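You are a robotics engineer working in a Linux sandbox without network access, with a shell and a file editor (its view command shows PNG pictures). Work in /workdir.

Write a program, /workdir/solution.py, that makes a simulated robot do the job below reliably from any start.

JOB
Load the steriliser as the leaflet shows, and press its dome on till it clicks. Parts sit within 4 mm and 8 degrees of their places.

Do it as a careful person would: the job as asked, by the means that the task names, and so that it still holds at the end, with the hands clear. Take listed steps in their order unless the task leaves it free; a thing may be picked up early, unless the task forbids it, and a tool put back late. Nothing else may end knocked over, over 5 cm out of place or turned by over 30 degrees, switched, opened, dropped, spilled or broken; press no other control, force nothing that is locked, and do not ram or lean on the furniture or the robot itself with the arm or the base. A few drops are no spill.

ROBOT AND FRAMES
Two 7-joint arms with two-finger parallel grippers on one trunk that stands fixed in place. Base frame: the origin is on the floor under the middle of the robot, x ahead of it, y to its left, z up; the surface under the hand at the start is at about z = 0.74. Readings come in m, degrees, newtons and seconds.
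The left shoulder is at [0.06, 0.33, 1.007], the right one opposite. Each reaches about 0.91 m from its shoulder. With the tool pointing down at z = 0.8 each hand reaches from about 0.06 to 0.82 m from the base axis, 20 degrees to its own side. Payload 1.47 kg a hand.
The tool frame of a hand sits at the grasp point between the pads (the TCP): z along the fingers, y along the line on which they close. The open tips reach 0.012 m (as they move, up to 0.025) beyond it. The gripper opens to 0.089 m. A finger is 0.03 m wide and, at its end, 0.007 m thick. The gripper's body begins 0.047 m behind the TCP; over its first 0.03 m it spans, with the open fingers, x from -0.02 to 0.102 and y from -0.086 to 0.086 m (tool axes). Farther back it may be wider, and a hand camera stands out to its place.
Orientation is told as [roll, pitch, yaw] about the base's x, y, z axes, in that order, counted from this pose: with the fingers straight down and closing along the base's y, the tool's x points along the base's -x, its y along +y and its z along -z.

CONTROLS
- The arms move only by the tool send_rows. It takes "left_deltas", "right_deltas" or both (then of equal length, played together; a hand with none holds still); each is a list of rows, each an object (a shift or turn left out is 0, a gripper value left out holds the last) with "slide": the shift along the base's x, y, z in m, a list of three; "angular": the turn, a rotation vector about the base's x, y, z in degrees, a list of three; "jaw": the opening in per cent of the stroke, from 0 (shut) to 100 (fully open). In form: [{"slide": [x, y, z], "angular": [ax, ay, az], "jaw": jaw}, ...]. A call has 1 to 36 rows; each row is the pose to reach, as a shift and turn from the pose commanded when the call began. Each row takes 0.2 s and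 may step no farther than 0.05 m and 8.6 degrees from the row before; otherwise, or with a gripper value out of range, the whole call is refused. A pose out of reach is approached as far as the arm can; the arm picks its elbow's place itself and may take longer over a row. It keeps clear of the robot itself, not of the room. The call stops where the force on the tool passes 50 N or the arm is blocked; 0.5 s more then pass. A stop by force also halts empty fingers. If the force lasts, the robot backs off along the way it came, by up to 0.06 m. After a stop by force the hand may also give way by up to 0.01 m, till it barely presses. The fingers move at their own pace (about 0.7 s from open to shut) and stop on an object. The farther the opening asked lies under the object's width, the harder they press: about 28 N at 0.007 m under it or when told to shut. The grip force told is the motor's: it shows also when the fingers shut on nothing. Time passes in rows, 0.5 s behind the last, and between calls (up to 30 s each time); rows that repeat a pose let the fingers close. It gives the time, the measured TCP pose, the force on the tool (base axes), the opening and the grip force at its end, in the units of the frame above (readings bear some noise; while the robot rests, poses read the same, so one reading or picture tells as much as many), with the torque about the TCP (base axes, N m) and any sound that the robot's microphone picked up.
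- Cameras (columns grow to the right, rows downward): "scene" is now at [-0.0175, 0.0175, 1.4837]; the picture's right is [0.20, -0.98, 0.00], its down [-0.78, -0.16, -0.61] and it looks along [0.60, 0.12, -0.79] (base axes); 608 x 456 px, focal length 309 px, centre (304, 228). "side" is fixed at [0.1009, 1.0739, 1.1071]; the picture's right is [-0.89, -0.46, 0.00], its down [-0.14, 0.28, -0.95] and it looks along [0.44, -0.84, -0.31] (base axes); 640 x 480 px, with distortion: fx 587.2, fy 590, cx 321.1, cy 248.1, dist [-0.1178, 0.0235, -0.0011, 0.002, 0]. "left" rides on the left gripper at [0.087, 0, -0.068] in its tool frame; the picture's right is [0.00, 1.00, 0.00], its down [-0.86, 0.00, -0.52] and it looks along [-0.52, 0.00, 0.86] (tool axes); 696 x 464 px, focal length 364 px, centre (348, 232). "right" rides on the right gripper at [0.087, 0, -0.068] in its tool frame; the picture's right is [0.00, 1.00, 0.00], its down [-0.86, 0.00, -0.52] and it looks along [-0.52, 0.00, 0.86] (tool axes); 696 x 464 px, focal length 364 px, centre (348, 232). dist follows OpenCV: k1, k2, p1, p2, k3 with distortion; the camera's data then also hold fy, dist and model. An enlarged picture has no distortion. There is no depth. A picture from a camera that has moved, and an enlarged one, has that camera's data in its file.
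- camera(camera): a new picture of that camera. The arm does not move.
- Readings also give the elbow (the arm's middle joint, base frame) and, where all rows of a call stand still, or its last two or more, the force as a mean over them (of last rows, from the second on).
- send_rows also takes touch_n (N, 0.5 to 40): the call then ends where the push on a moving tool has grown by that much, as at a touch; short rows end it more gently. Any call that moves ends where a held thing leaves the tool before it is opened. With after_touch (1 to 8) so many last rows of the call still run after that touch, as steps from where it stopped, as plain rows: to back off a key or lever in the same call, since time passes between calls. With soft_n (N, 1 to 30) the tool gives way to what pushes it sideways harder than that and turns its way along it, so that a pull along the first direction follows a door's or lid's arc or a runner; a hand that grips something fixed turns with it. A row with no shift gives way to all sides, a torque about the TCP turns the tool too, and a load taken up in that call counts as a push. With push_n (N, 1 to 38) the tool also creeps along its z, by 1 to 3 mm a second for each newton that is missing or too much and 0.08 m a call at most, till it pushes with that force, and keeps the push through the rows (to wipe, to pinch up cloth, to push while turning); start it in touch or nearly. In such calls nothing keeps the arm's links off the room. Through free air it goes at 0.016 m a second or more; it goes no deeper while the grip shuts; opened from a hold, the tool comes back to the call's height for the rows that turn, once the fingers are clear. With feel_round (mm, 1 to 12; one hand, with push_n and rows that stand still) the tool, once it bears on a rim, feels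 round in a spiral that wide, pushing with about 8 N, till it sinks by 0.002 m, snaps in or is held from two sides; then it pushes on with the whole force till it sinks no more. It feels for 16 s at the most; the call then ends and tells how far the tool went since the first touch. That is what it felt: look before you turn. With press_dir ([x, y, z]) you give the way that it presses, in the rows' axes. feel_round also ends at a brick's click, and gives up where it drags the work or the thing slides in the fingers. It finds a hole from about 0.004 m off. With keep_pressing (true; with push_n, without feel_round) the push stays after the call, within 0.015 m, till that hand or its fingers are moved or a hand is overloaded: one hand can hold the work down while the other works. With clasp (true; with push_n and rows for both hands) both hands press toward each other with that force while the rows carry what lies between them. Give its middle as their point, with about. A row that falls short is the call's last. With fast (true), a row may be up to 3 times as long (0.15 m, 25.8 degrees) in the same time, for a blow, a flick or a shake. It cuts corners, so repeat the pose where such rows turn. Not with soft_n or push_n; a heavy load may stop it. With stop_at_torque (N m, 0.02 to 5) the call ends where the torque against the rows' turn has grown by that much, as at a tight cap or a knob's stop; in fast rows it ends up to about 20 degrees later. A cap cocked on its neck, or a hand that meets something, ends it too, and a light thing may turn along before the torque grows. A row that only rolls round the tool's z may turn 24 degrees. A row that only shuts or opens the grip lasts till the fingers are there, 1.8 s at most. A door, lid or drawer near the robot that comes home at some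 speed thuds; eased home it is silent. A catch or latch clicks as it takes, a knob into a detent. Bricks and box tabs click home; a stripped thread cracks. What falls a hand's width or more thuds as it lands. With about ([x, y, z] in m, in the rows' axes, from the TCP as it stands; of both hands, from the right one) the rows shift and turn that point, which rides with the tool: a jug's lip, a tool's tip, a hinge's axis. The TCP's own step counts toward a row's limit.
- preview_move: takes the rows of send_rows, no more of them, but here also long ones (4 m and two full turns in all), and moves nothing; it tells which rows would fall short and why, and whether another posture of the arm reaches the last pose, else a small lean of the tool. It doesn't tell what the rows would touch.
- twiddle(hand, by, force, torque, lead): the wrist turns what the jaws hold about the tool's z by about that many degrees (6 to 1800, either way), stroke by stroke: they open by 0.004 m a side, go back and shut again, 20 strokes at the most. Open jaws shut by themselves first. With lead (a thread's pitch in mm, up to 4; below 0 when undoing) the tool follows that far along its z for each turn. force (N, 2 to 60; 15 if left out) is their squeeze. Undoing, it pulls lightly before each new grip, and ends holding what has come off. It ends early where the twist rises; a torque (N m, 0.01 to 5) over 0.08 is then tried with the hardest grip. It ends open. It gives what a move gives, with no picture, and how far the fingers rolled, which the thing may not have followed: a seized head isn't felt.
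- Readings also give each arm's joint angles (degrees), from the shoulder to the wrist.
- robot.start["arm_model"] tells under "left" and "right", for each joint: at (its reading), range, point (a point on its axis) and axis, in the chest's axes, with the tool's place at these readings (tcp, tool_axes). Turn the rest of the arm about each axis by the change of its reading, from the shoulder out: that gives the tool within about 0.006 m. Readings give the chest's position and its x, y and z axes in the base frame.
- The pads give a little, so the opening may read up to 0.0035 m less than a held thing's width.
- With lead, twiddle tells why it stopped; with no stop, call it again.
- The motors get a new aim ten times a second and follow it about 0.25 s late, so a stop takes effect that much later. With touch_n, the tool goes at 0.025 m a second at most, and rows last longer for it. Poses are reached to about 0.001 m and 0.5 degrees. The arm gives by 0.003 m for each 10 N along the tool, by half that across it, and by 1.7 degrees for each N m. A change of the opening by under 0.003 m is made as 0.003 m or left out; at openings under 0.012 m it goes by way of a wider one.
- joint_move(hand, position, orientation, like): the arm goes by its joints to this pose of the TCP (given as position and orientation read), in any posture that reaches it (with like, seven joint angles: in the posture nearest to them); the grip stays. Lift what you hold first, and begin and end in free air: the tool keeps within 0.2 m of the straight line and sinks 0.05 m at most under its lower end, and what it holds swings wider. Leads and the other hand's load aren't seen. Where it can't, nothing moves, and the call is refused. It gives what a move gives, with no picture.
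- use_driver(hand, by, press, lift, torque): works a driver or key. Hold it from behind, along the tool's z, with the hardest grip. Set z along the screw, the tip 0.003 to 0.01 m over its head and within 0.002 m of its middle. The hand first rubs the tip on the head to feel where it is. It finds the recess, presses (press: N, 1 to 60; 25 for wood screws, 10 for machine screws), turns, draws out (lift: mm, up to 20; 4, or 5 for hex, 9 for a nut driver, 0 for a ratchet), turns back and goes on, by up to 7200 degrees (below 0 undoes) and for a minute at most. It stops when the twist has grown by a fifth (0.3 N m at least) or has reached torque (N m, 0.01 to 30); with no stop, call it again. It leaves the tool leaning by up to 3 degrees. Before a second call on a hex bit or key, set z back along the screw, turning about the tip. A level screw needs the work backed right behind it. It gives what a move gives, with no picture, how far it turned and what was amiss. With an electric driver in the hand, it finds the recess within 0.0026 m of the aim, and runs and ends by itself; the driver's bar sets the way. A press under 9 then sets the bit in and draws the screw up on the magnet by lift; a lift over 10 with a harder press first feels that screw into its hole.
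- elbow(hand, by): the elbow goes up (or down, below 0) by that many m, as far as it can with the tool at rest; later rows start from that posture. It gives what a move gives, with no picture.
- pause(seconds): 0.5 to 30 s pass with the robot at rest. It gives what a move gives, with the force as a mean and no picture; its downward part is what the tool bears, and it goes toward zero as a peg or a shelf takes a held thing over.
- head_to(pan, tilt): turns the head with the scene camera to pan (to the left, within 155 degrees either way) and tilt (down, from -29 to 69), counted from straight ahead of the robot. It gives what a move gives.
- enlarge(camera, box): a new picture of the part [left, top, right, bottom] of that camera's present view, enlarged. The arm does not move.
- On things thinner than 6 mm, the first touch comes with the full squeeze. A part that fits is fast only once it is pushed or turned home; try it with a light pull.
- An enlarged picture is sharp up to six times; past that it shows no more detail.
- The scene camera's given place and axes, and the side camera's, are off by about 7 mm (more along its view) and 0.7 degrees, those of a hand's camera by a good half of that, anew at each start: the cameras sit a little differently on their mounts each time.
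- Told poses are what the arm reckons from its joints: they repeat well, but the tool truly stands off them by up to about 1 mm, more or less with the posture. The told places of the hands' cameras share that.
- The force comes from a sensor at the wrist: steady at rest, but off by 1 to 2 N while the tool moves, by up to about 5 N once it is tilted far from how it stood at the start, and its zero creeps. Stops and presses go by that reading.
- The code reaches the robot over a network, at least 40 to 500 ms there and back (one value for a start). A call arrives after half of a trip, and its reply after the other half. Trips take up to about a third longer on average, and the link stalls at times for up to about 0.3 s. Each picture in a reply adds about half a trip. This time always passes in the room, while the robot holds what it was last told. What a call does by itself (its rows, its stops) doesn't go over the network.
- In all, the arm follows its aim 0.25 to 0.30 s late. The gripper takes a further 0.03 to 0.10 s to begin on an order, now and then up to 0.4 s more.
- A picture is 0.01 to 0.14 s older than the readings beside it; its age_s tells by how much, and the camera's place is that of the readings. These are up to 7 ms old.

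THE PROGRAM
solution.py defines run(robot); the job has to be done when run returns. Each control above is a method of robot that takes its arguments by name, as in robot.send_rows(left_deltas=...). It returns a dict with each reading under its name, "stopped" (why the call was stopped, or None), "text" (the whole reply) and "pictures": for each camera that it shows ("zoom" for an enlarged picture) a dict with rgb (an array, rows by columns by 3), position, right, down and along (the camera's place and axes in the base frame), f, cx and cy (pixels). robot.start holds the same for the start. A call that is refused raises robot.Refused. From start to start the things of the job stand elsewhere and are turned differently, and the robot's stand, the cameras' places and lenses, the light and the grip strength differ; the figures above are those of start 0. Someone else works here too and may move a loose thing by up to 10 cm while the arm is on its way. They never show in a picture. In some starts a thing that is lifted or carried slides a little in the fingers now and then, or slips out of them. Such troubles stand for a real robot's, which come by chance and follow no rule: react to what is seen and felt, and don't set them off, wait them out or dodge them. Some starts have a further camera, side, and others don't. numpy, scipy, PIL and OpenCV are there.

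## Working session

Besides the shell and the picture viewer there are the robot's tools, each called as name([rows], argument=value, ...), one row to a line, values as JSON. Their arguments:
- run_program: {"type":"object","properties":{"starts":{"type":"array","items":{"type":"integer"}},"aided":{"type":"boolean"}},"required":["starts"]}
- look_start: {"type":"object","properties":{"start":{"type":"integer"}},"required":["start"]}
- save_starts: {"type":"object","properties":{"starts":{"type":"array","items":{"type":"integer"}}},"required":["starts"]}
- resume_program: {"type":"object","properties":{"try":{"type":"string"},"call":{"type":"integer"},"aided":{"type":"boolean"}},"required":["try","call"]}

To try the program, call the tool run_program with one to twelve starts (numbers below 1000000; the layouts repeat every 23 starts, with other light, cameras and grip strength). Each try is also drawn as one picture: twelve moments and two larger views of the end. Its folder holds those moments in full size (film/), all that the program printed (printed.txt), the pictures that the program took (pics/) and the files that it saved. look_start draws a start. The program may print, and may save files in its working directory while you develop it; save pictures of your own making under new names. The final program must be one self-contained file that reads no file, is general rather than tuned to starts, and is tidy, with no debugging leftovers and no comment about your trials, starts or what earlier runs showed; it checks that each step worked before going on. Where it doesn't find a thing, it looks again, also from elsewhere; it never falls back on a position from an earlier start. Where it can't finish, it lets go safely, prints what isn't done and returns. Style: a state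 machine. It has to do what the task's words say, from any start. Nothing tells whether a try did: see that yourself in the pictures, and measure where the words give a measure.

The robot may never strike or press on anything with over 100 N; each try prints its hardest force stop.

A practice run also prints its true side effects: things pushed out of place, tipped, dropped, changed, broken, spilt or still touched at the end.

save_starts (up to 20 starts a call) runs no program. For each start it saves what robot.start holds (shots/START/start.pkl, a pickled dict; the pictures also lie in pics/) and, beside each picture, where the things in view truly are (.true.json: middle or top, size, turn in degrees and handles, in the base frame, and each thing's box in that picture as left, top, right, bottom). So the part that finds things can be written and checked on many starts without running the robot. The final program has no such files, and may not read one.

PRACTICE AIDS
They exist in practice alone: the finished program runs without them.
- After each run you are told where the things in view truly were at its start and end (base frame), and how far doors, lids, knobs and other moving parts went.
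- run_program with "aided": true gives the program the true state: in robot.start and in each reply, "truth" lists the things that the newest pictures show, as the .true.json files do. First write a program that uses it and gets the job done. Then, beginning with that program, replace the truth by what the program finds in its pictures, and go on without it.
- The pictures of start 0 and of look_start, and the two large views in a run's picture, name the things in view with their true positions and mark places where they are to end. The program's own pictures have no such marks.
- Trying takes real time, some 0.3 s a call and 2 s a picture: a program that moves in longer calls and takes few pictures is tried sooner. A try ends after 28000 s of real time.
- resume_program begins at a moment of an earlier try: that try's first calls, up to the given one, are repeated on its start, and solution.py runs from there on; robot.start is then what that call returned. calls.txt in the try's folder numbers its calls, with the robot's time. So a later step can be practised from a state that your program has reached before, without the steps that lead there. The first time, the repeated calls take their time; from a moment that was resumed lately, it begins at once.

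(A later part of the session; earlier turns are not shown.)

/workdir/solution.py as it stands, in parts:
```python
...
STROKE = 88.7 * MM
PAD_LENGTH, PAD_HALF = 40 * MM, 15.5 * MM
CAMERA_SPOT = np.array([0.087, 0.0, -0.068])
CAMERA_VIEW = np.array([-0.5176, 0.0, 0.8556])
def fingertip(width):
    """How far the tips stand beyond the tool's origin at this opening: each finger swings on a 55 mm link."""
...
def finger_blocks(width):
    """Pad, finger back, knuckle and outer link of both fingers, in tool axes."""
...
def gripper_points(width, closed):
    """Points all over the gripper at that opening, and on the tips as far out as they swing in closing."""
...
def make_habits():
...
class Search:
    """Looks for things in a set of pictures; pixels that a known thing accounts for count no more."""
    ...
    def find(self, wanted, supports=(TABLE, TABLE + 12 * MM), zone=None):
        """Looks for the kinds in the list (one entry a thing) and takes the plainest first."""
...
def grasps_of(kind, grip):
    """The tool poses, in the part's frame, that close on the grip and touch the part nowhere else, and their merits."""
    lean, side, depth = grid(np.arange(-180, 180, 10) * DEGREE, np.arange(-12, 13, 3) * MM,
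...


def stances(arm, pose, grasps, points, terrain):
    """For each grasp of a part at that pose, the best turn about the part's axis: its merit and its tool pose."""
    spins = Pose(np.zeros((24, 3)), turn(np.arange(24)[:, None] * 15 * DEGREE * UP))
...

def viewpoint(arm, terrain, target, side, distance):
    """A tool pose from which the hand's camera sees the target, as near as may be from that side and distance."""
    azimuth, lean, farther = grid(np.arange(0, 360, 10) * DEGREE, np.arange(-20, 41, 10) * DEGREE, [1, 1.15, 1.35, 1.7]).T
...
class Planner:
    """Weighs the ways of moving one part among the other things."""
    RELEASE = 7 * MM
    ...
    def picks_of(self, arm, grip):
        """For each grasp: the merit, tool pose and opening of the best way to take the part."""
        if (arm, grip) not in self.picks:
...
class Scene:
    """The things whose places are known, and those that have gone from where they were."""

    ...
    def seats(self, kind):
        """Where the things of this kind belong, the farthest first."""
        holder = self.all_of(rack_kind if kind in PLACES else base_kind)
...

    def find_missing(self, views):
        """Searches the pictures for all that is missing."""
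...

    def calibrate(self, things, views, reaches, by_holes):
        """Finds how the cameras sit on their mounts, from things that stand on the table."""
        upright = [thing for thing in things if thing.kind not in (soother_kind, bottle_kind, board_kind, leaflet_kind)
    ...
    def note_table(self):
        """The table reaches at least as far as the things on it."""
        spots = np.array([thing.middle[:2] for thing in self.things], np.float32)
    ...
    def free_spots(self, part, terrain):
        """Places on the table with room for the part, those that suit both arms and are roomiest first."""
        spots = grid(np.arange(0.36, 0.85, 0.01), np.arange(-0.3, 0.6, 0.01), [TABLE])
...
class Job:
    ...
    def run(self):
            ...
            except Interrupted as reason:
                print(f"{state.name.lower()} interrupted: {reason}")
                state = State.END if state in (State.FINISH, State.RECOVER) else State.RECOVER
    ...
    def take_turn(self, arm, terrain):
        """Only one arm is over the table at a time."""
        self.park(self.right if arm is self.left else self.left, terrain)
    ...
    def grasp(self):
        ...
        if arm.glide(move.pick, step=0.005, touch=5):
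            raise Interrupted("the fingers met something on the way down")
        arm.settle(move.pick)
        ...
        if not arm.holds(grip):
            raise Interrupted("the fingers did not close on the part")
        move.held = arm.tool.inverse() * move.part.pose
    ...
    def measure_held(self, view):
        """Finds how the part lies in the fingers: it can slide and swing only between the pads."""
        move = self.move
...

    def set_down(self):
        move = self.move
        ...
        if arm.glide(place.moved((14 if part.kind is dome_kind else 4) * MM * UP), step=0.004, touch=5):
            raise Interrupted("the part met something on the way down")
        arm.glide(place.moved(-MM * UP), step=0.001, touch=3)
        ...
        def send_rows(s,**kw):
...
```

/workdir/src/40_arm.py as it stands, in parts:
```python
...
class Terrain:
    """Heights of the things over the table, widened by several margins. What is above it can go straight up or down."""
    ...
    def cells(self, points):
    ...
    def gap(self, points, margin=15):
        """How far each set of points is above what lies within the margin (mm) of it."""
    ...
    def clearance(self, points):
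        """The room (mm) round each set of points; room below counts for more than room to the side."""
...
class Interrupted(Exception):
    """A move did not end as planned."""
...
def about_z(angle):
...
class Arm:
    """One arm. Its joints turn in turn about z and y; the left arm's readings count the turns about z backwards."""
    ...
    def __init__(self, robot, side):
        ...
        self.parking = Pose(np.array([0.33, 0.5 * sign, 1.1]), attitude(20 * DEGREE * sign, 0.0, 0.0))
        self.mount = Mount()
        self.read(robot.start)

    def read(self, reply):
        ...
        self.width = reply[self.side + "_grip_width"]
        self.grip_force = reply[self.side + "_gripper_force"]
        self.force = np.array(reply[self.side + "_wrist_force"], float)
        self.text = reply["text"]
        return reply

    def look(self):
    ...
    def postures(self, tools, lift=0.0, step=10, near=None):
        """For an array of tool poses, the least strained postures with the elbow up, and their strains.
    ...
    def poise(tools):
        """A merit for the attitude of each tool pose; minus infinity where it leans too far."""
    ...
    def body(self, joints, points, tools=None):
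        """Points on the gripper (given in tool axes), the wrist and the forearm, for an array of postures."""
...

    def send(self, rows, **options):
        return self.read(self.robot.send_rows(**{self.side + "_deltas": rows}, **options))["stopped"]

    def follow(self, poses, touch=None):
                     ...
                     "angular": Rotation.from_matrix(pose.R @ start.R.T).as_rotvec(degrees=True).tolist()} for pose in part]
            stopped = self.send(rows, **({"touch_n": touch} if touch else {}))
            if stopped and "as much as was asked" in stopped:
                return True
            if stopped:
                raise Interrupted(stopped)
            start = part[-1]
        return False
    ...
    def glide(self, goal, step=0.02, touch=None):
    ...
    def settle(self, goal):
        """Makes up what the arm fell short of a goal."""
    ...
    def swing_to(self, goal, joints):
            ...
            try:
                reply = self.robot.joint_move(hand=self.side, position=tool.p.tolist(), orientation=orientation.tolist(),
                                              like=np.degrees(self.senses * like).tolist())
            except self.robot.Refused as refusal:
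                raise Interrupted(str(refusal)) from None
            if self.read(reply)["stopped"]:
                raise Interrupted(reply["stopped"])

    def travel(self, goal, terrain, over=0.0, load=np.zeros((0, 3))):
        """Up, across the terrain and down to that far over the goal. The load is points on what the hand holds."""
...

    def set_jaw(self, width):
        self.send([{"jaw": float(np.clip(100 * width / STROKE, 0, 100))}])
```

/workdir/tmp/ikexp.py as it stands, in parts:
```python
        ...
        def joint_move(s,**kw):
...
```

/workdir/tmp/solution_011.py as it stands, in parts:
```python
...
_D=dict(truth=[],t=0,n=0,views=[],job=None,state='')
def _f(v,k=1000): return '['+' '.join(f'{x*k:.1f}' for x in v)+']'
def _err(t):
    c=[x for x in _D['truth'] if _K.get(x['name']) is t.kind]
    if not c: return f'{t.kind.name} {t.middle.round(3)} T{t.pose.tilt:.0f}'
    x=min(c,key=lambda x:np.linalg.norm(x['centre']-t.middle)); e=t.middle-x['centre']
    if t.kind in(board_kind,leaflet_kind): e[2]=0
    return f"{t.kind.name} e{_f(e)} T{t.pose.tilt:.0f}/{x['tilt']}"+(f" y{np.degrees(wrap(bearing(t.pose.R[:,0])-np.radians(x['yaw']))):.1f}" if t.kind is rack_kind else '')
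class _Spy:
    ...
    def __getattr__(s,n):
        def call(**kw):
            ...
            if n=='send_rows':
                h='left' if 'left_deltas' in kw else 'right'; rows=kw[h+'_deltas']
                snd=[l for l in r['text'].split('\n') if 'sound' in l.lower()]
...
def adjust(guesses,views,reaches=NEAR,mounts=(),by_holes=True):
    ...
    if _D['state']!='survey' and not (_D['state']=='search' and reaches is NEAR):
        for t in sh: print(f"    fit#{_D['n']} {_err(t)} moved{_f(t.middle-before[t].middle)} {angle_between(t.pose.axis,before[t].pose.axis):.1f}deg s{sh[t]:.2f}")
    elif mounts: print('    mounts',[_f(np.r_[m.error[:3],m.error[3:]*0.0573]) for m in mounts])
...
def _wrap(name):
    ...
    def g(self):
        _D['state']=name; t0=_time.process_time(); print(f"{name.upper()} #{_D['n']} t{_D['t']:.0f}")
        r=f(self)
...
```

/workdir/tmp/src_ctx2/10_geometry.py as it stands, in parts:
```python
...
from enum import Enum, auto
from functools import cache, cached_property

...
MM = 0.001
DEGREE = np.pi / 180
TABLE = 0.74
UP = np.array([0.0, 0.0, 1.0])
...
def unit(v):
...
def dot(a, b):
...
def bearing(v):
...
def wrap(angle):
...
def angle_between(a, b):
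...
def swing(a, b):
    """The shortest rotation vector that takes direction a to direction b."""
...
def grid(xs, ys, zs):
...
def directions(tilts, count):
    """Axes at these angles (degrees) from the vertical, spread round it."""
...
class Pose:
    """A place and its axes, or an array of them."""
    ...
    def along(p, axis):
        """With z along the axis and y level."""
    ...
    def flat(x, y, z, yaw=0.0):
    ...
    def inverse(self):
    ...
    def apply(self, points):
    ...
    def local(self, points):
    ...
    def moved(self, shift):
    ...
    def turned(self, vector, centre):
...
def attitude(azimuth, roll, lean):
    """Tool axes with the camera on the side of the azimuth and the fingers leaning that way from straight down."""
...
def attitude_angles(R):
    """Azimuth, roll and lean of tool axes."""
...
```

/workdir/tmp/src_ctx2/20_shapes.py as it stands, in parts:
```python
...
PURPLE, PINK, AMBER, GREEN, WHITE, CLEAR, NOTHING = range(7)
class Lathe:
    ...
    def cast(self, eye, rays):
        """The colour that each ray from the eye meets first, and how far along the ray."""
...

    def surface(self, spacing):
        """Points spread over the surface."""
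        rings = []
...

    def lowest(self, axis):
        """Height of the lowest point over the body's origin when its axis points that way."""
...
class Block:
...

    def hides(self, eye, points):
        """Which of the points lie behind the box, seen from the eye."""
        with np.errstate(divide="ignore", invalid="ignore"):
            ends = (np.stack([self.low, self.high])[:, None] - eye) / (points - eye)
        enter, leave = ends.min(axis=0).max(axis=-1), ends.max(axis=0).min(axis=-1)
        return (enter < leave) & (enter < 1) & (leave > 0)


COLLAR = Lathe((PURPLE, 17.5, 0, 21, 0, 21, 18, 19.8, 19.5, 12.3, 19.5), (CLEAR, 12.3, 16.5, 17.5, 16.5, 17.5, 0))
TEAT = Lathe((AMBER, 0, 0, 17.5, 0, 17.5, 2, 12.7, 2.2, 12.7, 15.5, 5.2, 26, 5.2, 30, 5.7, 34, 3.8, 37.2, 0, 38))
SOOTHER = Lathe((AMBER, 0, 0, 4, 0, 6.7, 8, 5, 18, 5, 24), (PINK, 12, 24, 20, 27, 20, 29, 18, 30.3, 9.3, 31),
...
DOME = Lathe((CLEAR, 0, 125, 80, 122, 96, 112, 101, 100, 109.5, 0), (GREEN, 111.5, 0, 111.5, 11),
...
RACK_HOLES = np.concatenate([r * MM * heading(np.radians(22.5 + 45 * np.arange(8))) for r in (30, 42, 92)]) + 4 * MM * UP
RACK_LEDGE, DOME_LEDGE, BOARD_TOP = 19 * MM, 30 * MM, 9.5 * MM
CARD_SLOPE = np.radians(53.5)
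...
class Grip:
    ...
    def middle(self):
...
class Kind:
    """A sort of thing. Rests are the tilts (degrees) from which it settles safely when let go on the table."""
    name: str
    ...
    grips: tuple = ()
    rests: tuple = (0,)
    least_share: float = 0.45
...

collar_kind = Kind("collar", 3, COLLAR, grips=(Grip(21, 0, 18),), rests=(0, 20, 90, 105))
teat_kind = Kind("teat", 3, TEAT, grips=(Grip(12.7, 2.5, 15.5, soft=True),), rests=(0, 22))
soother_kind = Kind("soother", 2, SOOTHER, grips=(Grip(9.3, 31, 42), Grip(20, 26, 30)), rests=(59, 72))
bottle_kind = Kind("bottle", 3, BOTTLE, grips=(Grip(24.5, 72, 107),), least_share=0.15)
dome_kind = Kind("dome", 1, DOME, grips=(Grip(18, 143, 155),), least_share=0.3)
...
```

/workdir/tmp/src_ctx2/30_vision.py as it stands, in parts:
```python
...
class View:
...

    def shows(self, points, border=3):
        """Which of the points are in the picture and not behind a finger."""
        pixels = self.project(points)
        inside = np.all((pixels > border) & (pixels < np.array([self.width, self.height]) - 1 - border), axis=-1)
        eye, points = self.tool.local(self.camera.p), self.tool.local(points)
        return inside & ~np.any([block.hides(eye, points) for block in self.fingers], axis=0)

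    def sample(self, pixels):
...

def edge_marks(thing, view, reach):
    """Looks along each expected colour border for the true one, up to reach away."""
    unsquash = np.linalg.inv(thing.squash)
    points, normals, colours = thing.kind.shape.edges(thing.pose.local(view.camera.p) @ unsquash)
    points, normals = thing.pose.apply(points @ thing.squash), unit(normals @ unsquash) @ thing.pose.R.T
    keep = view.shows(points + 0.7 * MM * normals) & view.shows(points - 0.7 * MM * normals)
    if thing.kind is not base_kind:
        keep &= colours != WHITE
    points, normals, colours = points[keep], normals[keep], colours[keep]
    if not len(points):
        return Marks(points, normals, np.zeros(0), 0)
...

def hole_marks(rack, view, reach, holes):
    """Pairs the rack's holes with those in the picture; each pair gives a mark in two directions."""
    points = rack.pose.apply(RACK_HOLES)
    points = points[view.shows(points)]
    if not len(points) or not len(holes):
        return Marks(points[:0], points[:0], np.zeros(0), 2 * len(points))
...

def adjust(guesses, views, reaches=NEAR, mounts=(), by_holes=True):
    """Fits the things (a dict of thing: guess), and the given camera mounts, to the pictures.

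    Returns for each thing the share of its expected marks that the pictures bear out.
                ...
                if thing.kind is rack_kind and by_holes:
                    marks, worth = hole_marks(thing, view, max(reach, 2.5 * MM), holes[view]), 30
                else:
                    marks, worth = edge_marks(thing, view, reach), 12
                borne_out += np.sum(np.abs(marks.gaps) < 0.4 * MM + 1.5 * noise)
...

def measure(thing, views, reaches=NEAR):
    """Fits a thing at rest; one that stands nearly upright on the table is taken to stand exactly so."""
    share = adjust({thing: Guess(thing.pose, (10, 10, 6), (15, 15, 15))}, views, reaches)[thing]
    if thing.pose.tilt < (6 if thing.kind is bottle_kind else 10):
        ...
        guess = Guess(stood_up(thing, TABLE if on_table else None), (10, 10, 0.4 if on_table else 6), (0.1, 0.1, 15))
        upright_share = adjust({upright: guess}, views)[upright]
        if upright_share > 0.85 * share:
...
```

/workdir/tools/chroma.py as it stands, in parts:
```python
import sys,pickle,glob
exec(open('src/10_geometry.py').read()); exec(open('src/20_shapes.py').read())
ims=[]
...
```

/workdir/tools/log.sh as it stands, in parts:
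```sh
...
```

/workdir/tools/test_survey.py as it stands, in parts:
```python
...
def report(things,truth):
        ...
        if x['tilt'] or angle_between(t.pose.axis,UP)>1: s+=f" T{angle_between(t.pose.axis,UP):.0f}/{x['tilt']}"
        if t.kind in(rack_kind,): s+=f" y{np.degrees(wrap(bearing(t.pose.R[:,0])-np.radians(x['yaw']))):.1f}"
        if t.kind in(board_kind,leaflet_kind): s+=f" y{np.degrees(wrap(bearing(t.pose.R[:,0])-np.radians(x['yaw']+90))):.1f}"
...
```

```bash
cd /workdir && tools/log.sh 0 | cut -c1-220 | head -90
```

```text
     jm dt 2.2 maxdq 116 off like [0 0 0 0 0 0 0] miss 0.8  []
     jm dt 2.1 maxdq 65 off like [0 0 0 0 0 0 0] miss 0.4  []
     jm dt 1.9 maxdq 58 off like [ 1  0 -3  0  1  0 -1] miss 0.8  []
l [0.51 0.5  0.96] [174.  -0.  40.] [  14   37    0   69   13  112 -160] got [  12   36    3   70   13  112 -158] wrist off 3
     jm dt 1.5 maxdq 36 off like [0 0 1 0 0 0 0] miss 0.5  []
     jm dt 1.5 maxdq 37 off like [-10   0  10   0   0  -1   0] miss 0.6  []
l [0.42 0.07 0.94] [39. -0. 55.] [ -60    3    0  129   57   74 -130] got [ -50    3  -10  128   58   74 -130] wrist off 1
     jm dt 3.3 maxdq 129 off like [-1  0  1  0  0  0  0] miss 0.4  []
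     jm dt 3.4 maxdq 129 off like [-2  0  4  0 -1 -1  1] miss 0.6  []
l [0.54 0.24 0.95] [229.  -0.  55.] [  7  36   0  79 -35 108 140] got [ 10  36  -4  79 -34 108 139] wrist off 2
     jm dt 1.6 maxdq 36 off like [-3  0  3  0  0  0  0] miss 0.5  []
l [0.4  0.27 0.94] [214.   0.  40.] [  4   4   0 118 -19  93 150] got [  6   5  -3 118 -19  93 154] wrist off 6
     jm dt 1.4 maxdq 27 off like [-1  0  1  0  0  0  0] miss 0.5  []
l [0.38 0.02 0.95] [222.  -0.  55.] [-20  15   0 113 -46  87 130] got [-19  15  -2 112 -46  87 135] wrist off 6
     jm dt 1.9 maxdq 57 off like [-1  0  1  0  0  0  1] miss 0.3  []
l [0.51 0.03 0.96] [254.  -0.   0.] [-33  14   0 101   1  65  70] got [-32  13  -2 102   0  65  72] wrist off 3
     jm dt 1.6 maxdq 36 off like [-1  0  1  0  0  0  0] miss 1.1  []
l [0.39 0.09 0.94] [215.  -0. -30.] [-49 -13   0 138  39  57  70] got [-48 -13  -1 139  36  57  74] wrist off 5
     jm dt 1.6 maxdq 41 off like [ 3  0 -4  0  1  0 -1] miss 0.6  []
l [0.47 0.16 0.96] [-78.   0. -30.] [-34  12   0 103  20  87  40] got [-37  12   3 103  20  87  39] wrist off 1
     jm dt 4.6 maxdq 194 off like [0 0 0 0 0 0 0] miss 0.1  []
l [0.61 0.04 0.94] [124.  -0.   0.] [ -28   31    0   78   -1   70 -150] got [ -28   31    1   78    0   70 -151] wrist off 3
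     jm dt 2.6 maxdq 54 off like [0 0 0 0 0 0 0] miss 1.8  []
l [0.66 0.51 0.95] [100.  -0.  55.] [  -1   39    0   75   54   84 -120] got [  -1   39    1   76   53   84 -116] wrist off 2
     jm dt 1.7 maxdq 46 off like [-2  0  2  0  0  0  0] miss 0.7  []
l [0.43 0.43 0.95] [111.  -0.  55.] [ -11    5    0  124   44   88 -140] got [  -9    5   -1  124   44   88 -139] wrist off 1
     jm dt 3.2 maxdq 122 off like [0 0 0 0 0 0 0] miss 0.4  []
     jm dt 3.1 maxdq 123 off like [ 1  0 -1  0 -1 -1  1] miss 0.2  []
l [0.37 0.22 0.95] [-74.  -0.  55.] [ 13 -32   0 162 -62  66 120] got [ 11 -32   1 161 -63  65 123] wrist off 3
     jm dt 2.6 maxdq 93 off like [0 0 0 0 0 0 0] miss 1.0  []
     jm dt 3.1 maxdq 110 off like [-7  0  7  0 -1  0  1] miss 0.6  []
r [ 0.57 -0.22  0.95] [-72.  -0.  20.] [ 21  10   0 109 -21  63 100] got [ 20  10   0 109 -23  63 103] wrist off 3
     jm dt 2.9 maxdq 106 off like [-2  0  2  0 -1  0  0] miss 0.2  []
     jm dt 2.8 maxdq 106 off like [-3  0  4  0 -1 -1  0] miss 0.4  []
r [ 0.66 -0.38  0.96] [75. -0. 55.] [ -24   30    0   89   56   80 -120] got [ -25   30    1   90   55   79 -119] wrist off 2
     jm dt 3.3 maxdq 132 off like [0 0 0 0 0 0 0] miss 0.4  []
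     jm dt 3.4 maxdq 132 off like [ 1  0 -2  0  0  0  0] miss 0.2  []
r [0.43 0.01 0.95] [258.  -0.  20.] [ 48  21   0  92 -10  84 150] got [ 48  21  -1  92 -10  84 151] wrist off 3
     jm dt 7.0 maxdq 311 off like [ 2  0 -1  0  1  0 -3] miss 0.1  []
r [ 0.38 -0.13  0.96] [196.  -0.   0.] [  31  -16    0  135   -2   61 -160] got [  34  -16   -2  135    0   61 -164] wrist off 3
     jm dt 3.5 maxdq 139 off like [ 2  0 -2  0  0  0  0] miss 0.6  []
     jm dt 3.5 maxdq 139 off like [ 1  0 -2  0  1  0  0] miss 0.2  []
r [ 0.66 -0.48  0.94] [252.  -0.  55.] [  4  45   0  68 -49  94 120] got [  5  45  -2  68 -48  93 121] wrist off 2
     jm dt 2.9 maxdq 107 off like [0 0 0 0 0 0 0] miss 0.6  []
     jm dt 2.9 maxdq 107 off like [-3  0  3  0  0  0  0] miss 0.4  []
r [ 0.59 -0.37  0.95] [60. -0. 40.] [ -19    7    0  119   45   56 -100] got [ -21    7    3  118   48   57 -107] wrist off 8
     jm dt 1.8 maxdq 14 off like [0 0 0 0 0 0 0] miss 1.0  []
r [ 0.55 -0.27  0.95] [64. -0. 40.] [  -7   -1    0  130   49   49 -100] got [  -6   -1    0  129   52   49 -104] wrist off 7
     jm dt 3.0 maxdq 114 off like [-6  0  6  0  0  0  0] miss 0.6  []
     jm dt 3.0 maxdq 114 off like [-7  0  7  0 -1  0  0] miss 0.9  []
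r [ 0.47 -0.44  0.95] [251.  -0.  55.] [ 10  10   0 119 -46  86 130] got [  3  11   7 117 -47  88 136] wrist off 10
     jm dt 3.1 maxdq 116 off like [-11   0  11   0   0   0   0] miss 0.9  []
     jm dt 3.3 maxdq 116 off like [-2  0  2  0  0  0  0] miss 0.6  []
r [ 0.41 -0.05  0.94] [122.  -0.  20.] [  29   -1    0  124   21   60 -100] got [  27   -1    3  124   23   60 -104] wrist off 6
     jm dt 6.0 maxdq 262 off like [ 3  0 -4  1 -5  0  6] miss 0.7  []
r [ 0.67 -0.36  0.96] [185.   0. -30.] [ -2  11   0 116  14  23 160] got [  0  11  -3 116  11  23 163] wrist off 3
     jm dt 3.8 maxdq 147 off like [ -8   0   5  -1 -12  -1  11] miss 0.5  []
r [ 0.54 -0.11  0.97] [24. -0. 55.] [ 21  -3   0 151 -21 -23  20] got [-22  -3  47 152  -1 -24   4] wrist off 20
     jm dt 1.7 maxdq 45 off like [-1  0  1  0 -1  0  0] miss 0.6  []
     jm dt 1.7 maxdq 45 off like [0 0 0 0 0 0 0] miss 0.7  []
     jm dt 1.8 maxdq 45 off like [-1  0  1  0  0  0  0] miss 0.6  []
r [ 0.44 -0.03  0.94] [-89.  -0.  55.] [ 54  39   0  74 -33 112 140] got [ 53  39   1  74 -32 112 144] wrist off 6
```

```bash
cd /workdir
python3 - <<'EOF'
import json,glob
f=sorted(glob.glob('shots/0/*scene*.true.json')+glob.glob('shots/0/pics/*scene*.true.json'))[0]
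d=json.load(open(f)); print(type(d)); print(json.dumps(d if isinstance(d,list) else d)[:900])
EOF
cat tools/test_plan.py | head -60; cat tools/list_starts.py
```

```text
<class 'dict'>
{"time_s": 0.0, "things": [{"name": "steriliser base", "centre": [0.634, 0.176, 0.761], "size": [0.234, 0.234, 0.042], "yaw": 57.0, "tilt": 0, "foot_top_z": [0.74, 0.782], "box": [263, 172, 336, 230]}, {"name": "peg rack", "centre": [0.652, 0.513, 0.779], "size": [0.206, 0.206, 0.078], "yaw": -158.0, "tilt": 0, "foot_top_z": [0.74, 0.818], "box": [176, 165, 237, 208]}, {"name": "upturned bottle", "centre": [0.414, 0.637, 0.765], "size": [0.049, 0.049, 0.112], "yaw": -180.0, "tilt": 90, "foot_top_z": [0.737, 0.792], "box": [143, 222, 156, 238]}, {"name": "bottle collar", "centre": [0.35, 0.238, 0.75], "size": [0.042, 0.042, 0.02], "yaw": 72.0, "tilt": 0, "foot_top_z": [0.74, 0.759], "box": [248, 266, 264, 282]}, {"name": "latex teat", "centre": [0.459, -0.075, 0.759], "size": [0.035, 0.035, 0.038], "yaw": -162.0, "tilt": 0, "foot_top_z": [0.74, 0.778], "box": [366, 254, 379, 268]}, {"name
import sys,pickle,glob,time,json
for f in sorted(glob.glob('src/[12345]*.py')): exec(open(f).read())
K={'bottle collar':collar_kind,'latex teat':teat_kind,'steriliser base':base_kind,'peg rack':rack_kind,'steriliser dome':dome_kind,'soother':soother_kind,'upturned bottle':bottle_kind,'draining board':board_kind}
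class R: pass
if __name__=='__main__':
    t0=time.time()
    for k in STEPS:
        for g in k.grips:
            T,m=grasps_of(k,g); lean=np.degrees(attitude_angles(T.R)[2]).round()
            print(k.name,g,len(m),round(time.time()-t0,1),{int(l):round(float(-20/m[lean==l].max()),1) for l in np.unique(lean) if l>=0})
    print(len(gripper_points(.05,.04)))
import json,glob,pickle,sys
for s in map(int,sys.argv[1:]):
    things={}
    for f in glob.glob(f'shots/{s}/pics/*.true.json'):
        for t in json.load(open(f))['things']:
            things[(t['name'],tuple(t['centre']))]=t
    st=pickle.load(open(f'shots/{s}/start.pkl','rb'))
    print('START',s,list(st['pictures']),st['left_position'],st['right_position'],st['head pan, tilt'],st['chest position'])
    by={}
    for k,t in sorted(things.items()):
        by.setdefault((t['name'],tuple(t['size'])),[]).append(f"{t['centre']} y{t['yaw']:.0f}"+(f" T{t['tilt']}" if t['tilt'] else ''))
    for k,v in by.items():
        print('  ',k[0],k[1],'; '.join(v))
```

```bash
cd /workdir && python3 - <<'EOF'
import re
def sub(path, old, new, count=1):
    s=open(path).read(); assert old in s, (path, old); open(path,'w').write(s.replace(old,new,count))

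# ---- shapes
sub('src/20_shapes.py','RACK_LEDGE, DOME_LEDGE, BOARD_TOP = 19 * MM, 30 * MM, 9.5 * MM','RACK_LEDGE, DOME_LEDGE = 18 * MM, 30.5 * MM')
sub('src/20_shapes.py','''    """A sort of thing. Rests are the tilts (degrees) from which it settles safely when let go on the table."""''',
 '''    """A sort of thing. Each rest is a tilt (degrees) at which it may be let go on the table and the tilt it settles at."""''')
sub('src/20_shapes.py','rests: tuple = (0,)','rests: tuple = ((0, 0),)')
sub('src/20_shapes.py','rests=(0, 20, 90, 105))','rests=((0, 0), (20, 0), (90, 90), (102, 90)))')
sub('src/20_shapes.py','rests=(0, 22))','rests=((0, 0), (22, 0)))')
sub('src/20_shapes.py','rests=(59, 72))','rests=((59, 59), (72, 59)))')
sub('src/20_shapes.py','grips=(Grip(24.5, 72, 107),), least_share=0.15)','grips=(Grip(24.5, 72, 107),), rests=((0, 0), (90, 90)), least_share=0.15)')
sub('src/20_shapes.py','''    def surface(self, spacing):
        """Points spread over the surface."""''','''    def hides(self, eye, points):
        """Which of the points lie behind the body, seen from the eye."""
        return self.cast(eye, points - eye)[1] < 0.995

    def surface(self, spacing):
        """Points spread over the surface."""''')
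sub('src/20_shapes.py','''    def lowest(self, axis):''','''    def resting(self, spot, axis):
        """The pose with that axis in which the body touches the table, its middle over the spot."""
        return Pose.along(spot - self.middle[2] * axis * [1, 1, 0] - self.lowest(axis) * UP, axis)

    def lowest(self, axis):''')
s=open('src/20_shapes.py').read()
s+='''
    def hides(self, eye, points):
        """Which of the points lie behind this thing, seen from the eye."""
        behind, rays = np.zeros(len(points), bool), unit(points - eye)
        for shape, pose in self.bodies():
            near = np.linalg.norm(np.cross(pose.apply(shape.middle) - eye, rays), axis=1) < shape.size
            if near.any():
                behind[near] |= shape.hides(pose.local(eye), pose.local(points[near]))
        return behind
'''
open('src/20_shapes.py','w').write(s)

# ---- vision
sub('src/30_vision.py','''    def shows(self, points, border=3):
        """Which of the points are in the picture and not behind a finger."""
        pixels = self.project(points)
        inside = np.all((pixels > border) & (pixels < np.array([self.width, self.height]) - 1 - border), axis=-1)
        eye, points = self.tool.local(self.camera.p), self.tool.local(points)
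        return inside & ~np.any([block.hides(eye, points) for block in self.fingers], axis=0)
''','''    def shows(self, points, others=()):
        """Which of the points are in the picture, and behind neither a finger nor one of the other things."""
        pixels, eye = self.project(points), self.camera.p
        shown = np.all((pixels > 3) & (pixels < np.array([self.width, self.height]) - 4), axis=-1)
        shown &= ~np.any([block.hides(self.tool.local(eye), self.tool.local(points)) for block in self.fingers], axis=0)
        for other in others:
            shown[shown] = ~other.hides(eye, points[shown])
        return shown
''')
sub('src/30_vision.py','''def edge_marks(thing, view, reach):
    """Looks along each expected colour border for the true one, up to reach away."""
    unsquash''','''def visible_edges(thing, view, others):
    """Points, normals and colours of the thing's colour borders that the picture should show, and their share of all."""
    unsquash''')
sub('src/30_vision.py','''    keep = view.shows(points + 0.7 * MM * normals) & view.shows(points - 0.7 * MM * normals)
    if thing.kind is not base_kind:
        keep &= colours != WHITE
    points, normals, colours = points[keep], normals[keep], colours[keep]
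    if not len(points):''','''    plain = (colours != WHITE) | (thing.kind is base_kind)
    keep = plain & view.shows(points + 0.7 * MM * normals) & view.shows(points - 0.7 * MM * normals, others)
    return points[keep], normals[keep], colours[keep], keep.sum() / max(plain.sum(), 1)


def edge_marks(thing, view, reach, others):
    """Looks along each expected colour border for the true one, up to reach away."""
    points, normals, colours, _ = visible_edges(thing, view, others)
    if not len(points):''')
sub('src/30_vision.py','def hole_marks(rack, view, reach, holes):','def hole_marks(rack, view, reach, others, holes):')
sub('src/30_vision.py','points = points[view.shows(points)]\n    if not len(points) or','points = points[view.shows(points, others)]\n    if not len(points) or')
sub('src/30_vision.py','''def adjust(guesses, views, reaches=NEAR, mounts=(), by_holes=True):
    """Fits the things (a dict of thing: guess), and the given camera mounts, to the pictures.
''','''def adjust(guesses, views, reaches=NEAR, others=(), mounts=(), by_holes=True):
    """Fits the things (a dict of thing: guess), and the given camera mounts, to the pictures; the others may hide them.
''')
sub('src/30_vision.py','max(reach, 2.5 * MM), holes[view]), 30','max(reach, 2.5 * MM), others, holes[view]), 30')
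sub('src/30_vision.py','edge_marks(thing, view, reach), 12','edge_marks(thing, view, reach, others), 12')
sub('src/30_vision.py','def measure(thing, views, reaches=NEAR):','def measure(thing, views, reaches=NEAR, others=()):')
sub('src/30_vision.py','(15, 15, 15))}, views, reaches)[thing]','(15, 15, 15))}, views, reaches, others)[thing]')
sub('src/30_vision.py','adjust({upright: guess}, views)[upright]','adjust({upright: guess}, views, NEAR, others)[upright]')

# ---- arm
sub('src/40_arm.py','''    def send(self, rows, **options):
        return self.read(self.robot.send_rows(**{self.side + "_deltas": rows}, **options))["stopped"]
''','''    def command(self, control, **arguments):
        """Calls a control of the robot. Tells whether a touch ended the call; any other stop interrupts."""
        try:
            reply = control(**arguments)
        except self.robot.Refused as refusal:
            raise Interrupted(str(refusal)) from None
        self.read(reply)
        if reply["stopped"] and "as much as was asked" not in reply["stopped"]:
            raise Interrupted(reply["stopped"])
        return bool(reply["stopped"])

    def send(self, rows, **options):
        return self.command(self.robot.send_rows, **{self.side + "_deltas": rows}, **options)
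''')
sub('src/40_arm.py','''            stopped = self.send(rows, **({"touch_n": touch} if touch else {}))
            if stopped and "as much as was asked" in stopped:
                return True
            if stopped:
                raise Interrupted(stopped)
''','''            if self.send(rows, **({"touch_n": touch} if touch else {})):
                return True
''')
sub('src/40_arm.py','''            try:
                reply = self.robot.joint_move(hand=self.side, position=tool.p.tolist(), orientation=orientation.tolist(),
                                              like=np.degrees(self.senses * like).tolist())
            except self.robot.Refused as refusal:
                raise Interrupted(str(refusal)) from None
            if self.read(reply)["stopped"]:
                raise Interrupted(reply["stopped"])
''','''            self.command(self.robot.joint_move, hand=self.side, position=tool.p.tolist(), orientation=orientation.tolist(),
                         like=np.degrees(self.senses * like).tolist())
''')
sub('src/40_arm.py','''        self.text = reply["text"]
        return reply
''','''        self.clicks += any(line.startswith("heard") and ("snap" in line or "click" in line) for line in reply["text"].splitlines())
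''')
sub('src/40_arm.py','''        self.mount = Mount()
''','''        self.mount, self.clicks = Mount(), 0
''')
EOF
cat > src/50_plan.py <<'EOF'
# ---------------------------------------------------------------- planning

@cache
def grasps_of(kind, grip):
    """The tool poses, in the part's frame, that close on the grip and touch the part nowhere else, and their merits."""
    lean, side, depth = grid(np.arange(-180, 180, 10) * DEGREE, np.arange(-12, 13, 3) * MM,
                             np.array([-2, 0.5, 2.5, 4, 6, 8, 11, 15, 20, 26]) * MM).T
    R, tip = attitude(0.0, 0.0, lean), fingertip(grip.width)
    spots = np.column_stack([side, np.zeros_like(side), tip - depth])
    tools = Pose(grip.middle - dot(R, spots[:, None]), R)
    line = tools.inverse().apply(MM * grid([0], [0], np.linspace(grip.low, grip.high, 16)))
    inside = np.min([PAD_HALF - np.abs(line[..., 0]), tip - line[..., 2], line[..., 2] - tip + PAD_LENGTH], axis=0)
    hold = np.clip((inside - MM) / (4 * MM), 0, 1).mean(axis=1) * (grip.high - grip.low)
    tools, merits = tools[hold > 3], -20 / hold[hold > 3] - (side[hold > 3] / (18 * MM)) ** 2
    pad = finger_blocks(grip.width)[0].surface(2.5 * MM) + [0, 2 * MM, 0]
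    points = np.concatenate([pad, gripper_points(grip.width + 4 * MM, grip.width)])
    margins = np.where(points[:, 2] < -0.046, 4 * MM, 1.3 * MM)
    points = tools.apply(points)
    free = np.all([np.all(shape.distance(pose.local(points)) > margins, axis=1)
                   for shape, pose in Thing(kind, Pose.flat(0, 0, 0)).bodies()], axis=0)
    return tools[free], merits[free]


def tightness(room):
    return np.where(room < 1, np.inf, 16 / np.maximum(room, 1))


def stances(arm, pose, grasps, points, terrain, shunned=()):
    """For each grasp of a part at that pose, the best turn about the part's axis: its merit and its tool pose."""
    spins = Pose(np.zeros((24, 3)), about_z(np.arange(24) * 15 * DEGREE))
    tools = (Pose.along(pose.p, pose.axis) * spins)[None] * grasps[:, None]
    merits, joints = arm.poise(tools), np.zeros(tools.p.shape[:2] + (7,))
    for failed in shunned:
        alike = (np.linalg.norm(tools.p - failed.p, axis=-1) < 0.03) & (dot(tools.R, failed.R).sum(axis=-1) > 2.8)
        merits[alike] -= 5

    def open_ones():
        indices = np.argwhere(np.isfinite(merits))
        return [tuple(chunk.T) for chunk in np.array_split(indices, len(indices) // 500 + 1) if len(chunk)]

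    rough = np.zeros_like(merits)
    for subset in (points[:60:3], points[::7]):
        for which in open_ones():
            rough[which] = tightness(terrain.clearance(tools[which].apply(subset)))
        merits[np.isinf(rough)] = -np.inf
    for which in open_ones():
        joints[which], strain = arm.postures(tools[which], lift=0.09)
        merits[which] -= strain
    merits[np.argsort(np.argsort(rough - merits, axis=1), axis=1) >= 6] = -np.inf
    for which in open_ones():
        merits[which] -= tightness(terrain.clearance(arm.body(joints[which], points, tools[which])))
    best = (np.arange(len(merits)), merits.argmax(axis=1))
    return merits[best], tools[best]


def viewpoint(arm, terrain, target, side, distance):
    """A tool pose from which the hand's camera sees the target, as near as may be from that side and distance."""
    azimuth, lean, farther = grid(np.arange(0, 360, 10) * DEGREE, np.arange(-20, 41, 10) * DEGREE, [1, 1.15, 1.35, 1.7]).T
    R = attitude(azimuth, 0.0, lean)
    tools = Pose(target - R @ CAMERA_SPOT - (distance * farther)[:, None] * (R @ CAMERA_VIEW), R)
    joints, strain = arm.postures(tools)
    merits = arm.poise(tools) - strain - (wrap(azimuth - side) / (20 * DEGREE)) ** 2 - 12 * (farther - 1)
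    merits[terrain.gap(arm.body(joints, gripper_points(STROKE, STROKE), tools)) < 0.025] = -np.inf
    return tools[np.argmax(merits)] if np.isfinite(merits.max()) else None


@dataclass
class Move:
    """One arm takes a part with the tool at the pick pose and lets it go at the goal: its seat, or a rest on the table."""
    merit: float
    arm: Arm
    part: Thing
    grip: Grip
    opening: float
    pick: Pose
    goal: Pose
    rest: Pose = None
    held: Pose = None
    mishaps: int = 0


def best_of(moves):
    return max((move for move in moves if move and np.isfinite(move.merit)), key=lambda move: move.merit, default=None)


class Planner:
    """Weighs the ways of moving one part among the other things."""
    RELEASE = 7 * MM
    GOOD = -19

    def __init__(self, part, things, shunned=()):
        self.part, self.things, self.shunned, self.picks = part, things, shunned, {}
        self.without = Terrain([thing for thing in things if thing is not part])

    @cached_property
    def with_part(self):
        return Terrain(self.things)

    def picks_of(self, arm, grip):
        """For each grasp: the merit, tool pose and opening of the best way to take the part."""
        if (arm, grip) not in self.picks:
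            grasps, holds = grasps_of(self.part.kind, grip)
            widest = 2 * self.part.kind.shape.radius
            openings = [grip.width + 13 * MM, grip.width + 8 * MM]
            if self.part.pose.tilt > 20 and grip.width < widest < 0.05:
                openings.append(widest + 11 * MM)
            ways = [stances(arm, self.part.pose, grasps, gripper_points(opening, grip.width), self.with_part, self.shunned)
                    for opening in openings]
            best = np.argmax([merits for merits, _ in ways], axis=0)
            self.picks[arm, grip] = [(ways[k][0][i] + holds[i], ways[k][1][i], openings[k]) for i, k in enumerate(best)]
        return self.picks[arm, grip]

    def places(self, arm, grip, grasps, goal):
        return stances(arm, goal, grasps, gripper_points(grip.width + self.RELEASE, grip.width), self.without)

    def best_move(self, arms, goal):
        moves = []
        for arm, grip in product(arms, self.part.kind.grips):
            picks = self.picks_of(arm, grip)
            merits = np.array([pick[0] for pick in picks])
            usable = np.argsort(-merits)[:np.isfinite(merits).sum()]
            if len(usable):
                merits = merits[usable] + self.places(arm, grip, grasps_of(self.part.kind, grip)[0][usable], goal)[0]
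                _, tool, opening = picks[usable[np.argmax(merits)]]
                moves.append(Move(merits.max(), arm, self.part, grip, opening, tool, goal))
        return best_of(moves)

    def rests(self, spots):
        """Ways to put the part on the table: the pose in which it is let go and that in which it settles."""
        shape = self.part.kind.shape
        for spot, (tilt, settled) in product(spots, self.part.kind.rests):
            axes = directions([tilt], 8)
            for axis, final in zip(axes, np.resize(directions([settled], 8), axes.shape)):
                yield shape.resting(spot, axis), shape.resting(spot, final)

    def relay(self, arms, spots, seat, to_beat):
        """A move to a rest on the table from which the part goes to its seat better, or which is more upright at least."""
        endings = []
        for arm, grip in product(arms, self.part.kind.grips):
            grasps, holds = grasps_of(self.part.kind, grip)
            merits = holds + self.places(arm, grip, grasps, seat)[0]
            if np.isfinite(merits).any():
                endings.append((arm, grip, grasps[np.isfinite(merits)], merits[np.isfinite(merits)]))
        best = None
        for goal, rest in self.rests(spots):
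            move = self.best_move(arms, goal)
            if not move or move.merit <= to_beat:
                continue
            onward = max([np.max(merits + self.places(arm, grip, grasps, rest)[0]) for arm, grip, grasps, merits in endings]
                         + [-100 - rest.tilt if rest.tilt < self.part.pose.tilt - 20 else -np.inf])
            if min(move.merit, onward) > to_beat:
                to_beat = min(move.merit, onward)
                best = replace(move, merit=to_beat, rest=rest)
            if to_beat > self.GOOD + 3:
                break
        return best
EOF
sed -i 's/^from functools import cache, cached_property$/from functools import cache, cached_property\nfrom itertools import product/' src/10_geometry.py
cat > src/55_scene.py <<'EOF'
# ---------------------------------------------------------------- what is where

FIXTURES = [board_kind, leaflet_kind]
KINDS = STEPS + [base_kind] + FIXTURES


class Scene:
    """The things whose places are known, and those that have gone from where they were."""

    def __init__(self):
        self.habits = make_habits()
        self.things, self.lost = [], []
        self.table = None

    def all_of(self, kind):
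        return [thing for thing in self.things if thing.kind is kind]

    def besides(self, thing):
        return [other for other in self.things if other is not thing]

    def missing(self):
        return [kind for kind in KINDS for _ in range(kind.count - len(self.all_of(kind)))]

    def terrain(self, floor=TABLE):
        return Terrain(self.things + self.lost, floor)

    def lose(self, thing):
        self.things.remove(thing)
        self.lost.append(thing)

    def seats(self, kind):
        """Where the things of this kind belong, the farthest first."""
        holder = self.all_of(rack_kind if kind in PLACES else base_kind)
        if not holder or kind not in STEPS:
            return []
        if kind not in PLACES:
            return [holder[0].pose.moved((RACK_LEDGE if kind is rack_kind else DOME_LEDGE) * UP)]
        peg, height = PLACES[kind]
        seats = [holder[0].pose * Pose.flat(*spot[:2], height * MM) for spot, at in zip(STATION_SPOTS, STATIONS) if at is peg]
        return sorted(seats, key=lambda seat: -seat.p[0])

    @staticmethod
    def sits_at(thing, seat):
        slack = 3.5 * MM if thing.kind in PLACES else 5 * MM
        off = np.linalg.norm(thing.middle - seat.apply(thing.kind.shape.middle))
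        return off < slack and angle_between(thing.pose.axis, seat.axis) < (7 if thing.kind in PLACES else 3)

    def is_seated(self, thing):
        return any(self.sits_at(thing, seat) for seat in self.seats(thing.kind))

    def empty_seats(self, kind):
        return [seat for seat in self.seats(kind) if not any(self.sits_at(thing, seat) for thing in self.all_of(kind))]

    def undone(self):
        """The steps of the leaflet that are still open, in their order."""
        return [kind for kind in STEPS if sum(map(self.is_seated, self.all_of(kind))) < kind.count]

    def riders(self, thing):
        """What goes along when this thing is shifted."""
        kinds = {rack_kind: list(PLACES), base_kind: STEPS}.get(thing.kind, [])
        if not any(map(self.is_seated, self.all_of(rack_kind))) and thing.kind is base_kind:
            return []
        return [part for part in self.things if part.kind in kinds and self.is_seated(part)]

    def refit(self, thing, views, reaches=WIDE):
        """The pose of a thing that is about where it was and lies as it did; None if the pictures do not bear that out."""
        trial = Thing(thing.kind, thing.pose)
        turns = (0.3, 0.3, 5) if thing.pose.tilt < 1.5 else (2, 2, 8)
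        share = adjust({trial: Guess(thing.pose, (8, 8, 1), turns)}, views, reaches, self.besides(thing))[trial]
        return trial.pose if share >= thing.kind.least_share else None

    def confirm(self, thing, views, reaches=WIDE):
        pose = self.refit(thing, views, reaches)
        if pose:
            for part in self.riders(thing):
                part.pose = pose * thing.pose.inverse() * part.pose
            thing.pose = pose
        return pose is not None

    def well_seen(self, thing, views):
        """The pictures that would show a good part of the thing from near by."""
        def shows(view):
            sight = view.camera.p - thing.middle
            end_on = thing.kind is bottle_kind and abs(unit(sight) @ thing.pose.axis) > 0.8
            return np.linalg.norm(sight) < 0.4 and not end_on and visible_edges(thing, view, self.besides(thing))[3] > 0.5
        return [] if thing.kind in FIXTURES else [view for view in views if shows(view)]

    def review(self, views, but=None):
        """Loses each loose thing that the pictures show to have gone. Tells whether all is as it was."""
        unchanged = True
        for thing in [thing for thing in self.besides(but) if not self.is_seated(thing) and not self.riders(thing)]:
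            if good := self.well_seen(thing, views):
                pose = self.refit(thing, good)
                if not pose or np.linalg.norm((pose.p - thing.pose.p)[:2]) > 7 * MM:
                    self.lose(thing)
                    unchanged = False
        return unchanged

    def inspect(self, views):
        """Measures the base and all that is seated in it afresh, with nothing taken for granted."""
        for thing in self.all_of(base_kind) + [thing for thing in self.things if self.is_seated(thing)]:
            if len(self.well_seen(thing, views)) >= 2 or thing.kind in (rack_kind, base_kind):
                trial = Thing(thing.kind, thing.pose)
                if measure(trial, views, WIDE[1:], self.besides(thing)) < thing.kind.least_share:
                    self.lose(thing)
                    continue
                for part in self.riders(thing):
                    part.pose = part.pose.moved(trial.pose.p - thing.pose.p)
                thing.pose = trial.pose

    def find_missing(self, views):
        """Searches the pictures for all that is missing: where it was, where it belongs, then everywhere."""
        for ghost in self.lost:
            for pose in [ghost.pose] + self.empty_seats(ghost.kind) * (ghost.kind in PLACES):
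                trial = Thing(ghost.kind, pose)
                if ghost.kind in self.missing() and len(self.well_seen(trial, views)) >= 2:
                    self.admit(trial, views)
        for kinds in ([rack_kind, base_kind], [dome_kind, *PLACES], FIXTURES):
            wanted = [kind for kind in self.missing() if kind in kinds]
            supports = [TABLE + height * MM for height in ((0, 12, 25, 45) if self.lost else (0, 12))]
            for thing in Search(self.habits, views, self.things).find(wanted, supports if dome_kind in kinds else [TABLE]):
                if thing.kind is rack_kind:
                    orient_rack(thing, views)
                self.admit(thing, views)
        self.lost = [thing for thing in self.lost if thing.kind in self.missing()]

    def admit(self, thing, views):
        """Takes a thing as found if its shape fits the pictures and it is none of the known ones."""
        if thing.kind in FIXTURES or measure(thing, views, WIDE[1:], self.things) > thing.kind.least_share:
            if all(np.linalg.norm(thing.middle - other.middle) > 0.015 for other in self.all_of(thing.kind)):
                self.things.append(thing)

    @staticmethod
    def calibrate(things, views, reaches, by_holes):
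        """Finds how the cameras sit on their mounts, from things that stand on the table."""
        upright = [thing for thing in things if thing.kind not in (soother_kind, bottle_kind, *FIXTURES)
                   and thing.pose.tilt < 37 and abs(thing.middle[2] - thing.kind.shape.middle[2] - TABLE) < 0.02]
        guesses = {thing: Guess(stood_up(thing, TABLE), (15, 15, 0.5), (0.1, 0.1, 15)) for thing in upright}
        adjust(guesses, views, reaches, mounts=list(dict.fromkeys(view.mount for view in views)), by_holes=by_holes)

    def note_table(self):
        """The table reaches at least as far as the things on it."""
        spots = np.array([thing.middle[:2] for thing in self.things], np.float32)
        rims = [thing.pose.apply(0.08 * directions([90], 12))[:, :2] for thing in self.things
                if thing.kind in (base_kind, rack_kind, dome_kind)]
        self.table = cv2.convexHull(np.concatenate([spots, *rims]).astype(np.float32))

    def free_spots(self, part, terrain):
        """Places on the table with room for the part, those that suit both arms and are roomiest first."""
        spots = grid(np.arange(0.36, 0.85, 0.01), np.arange(-0.4, 0.6, 0.01), [TABLE])
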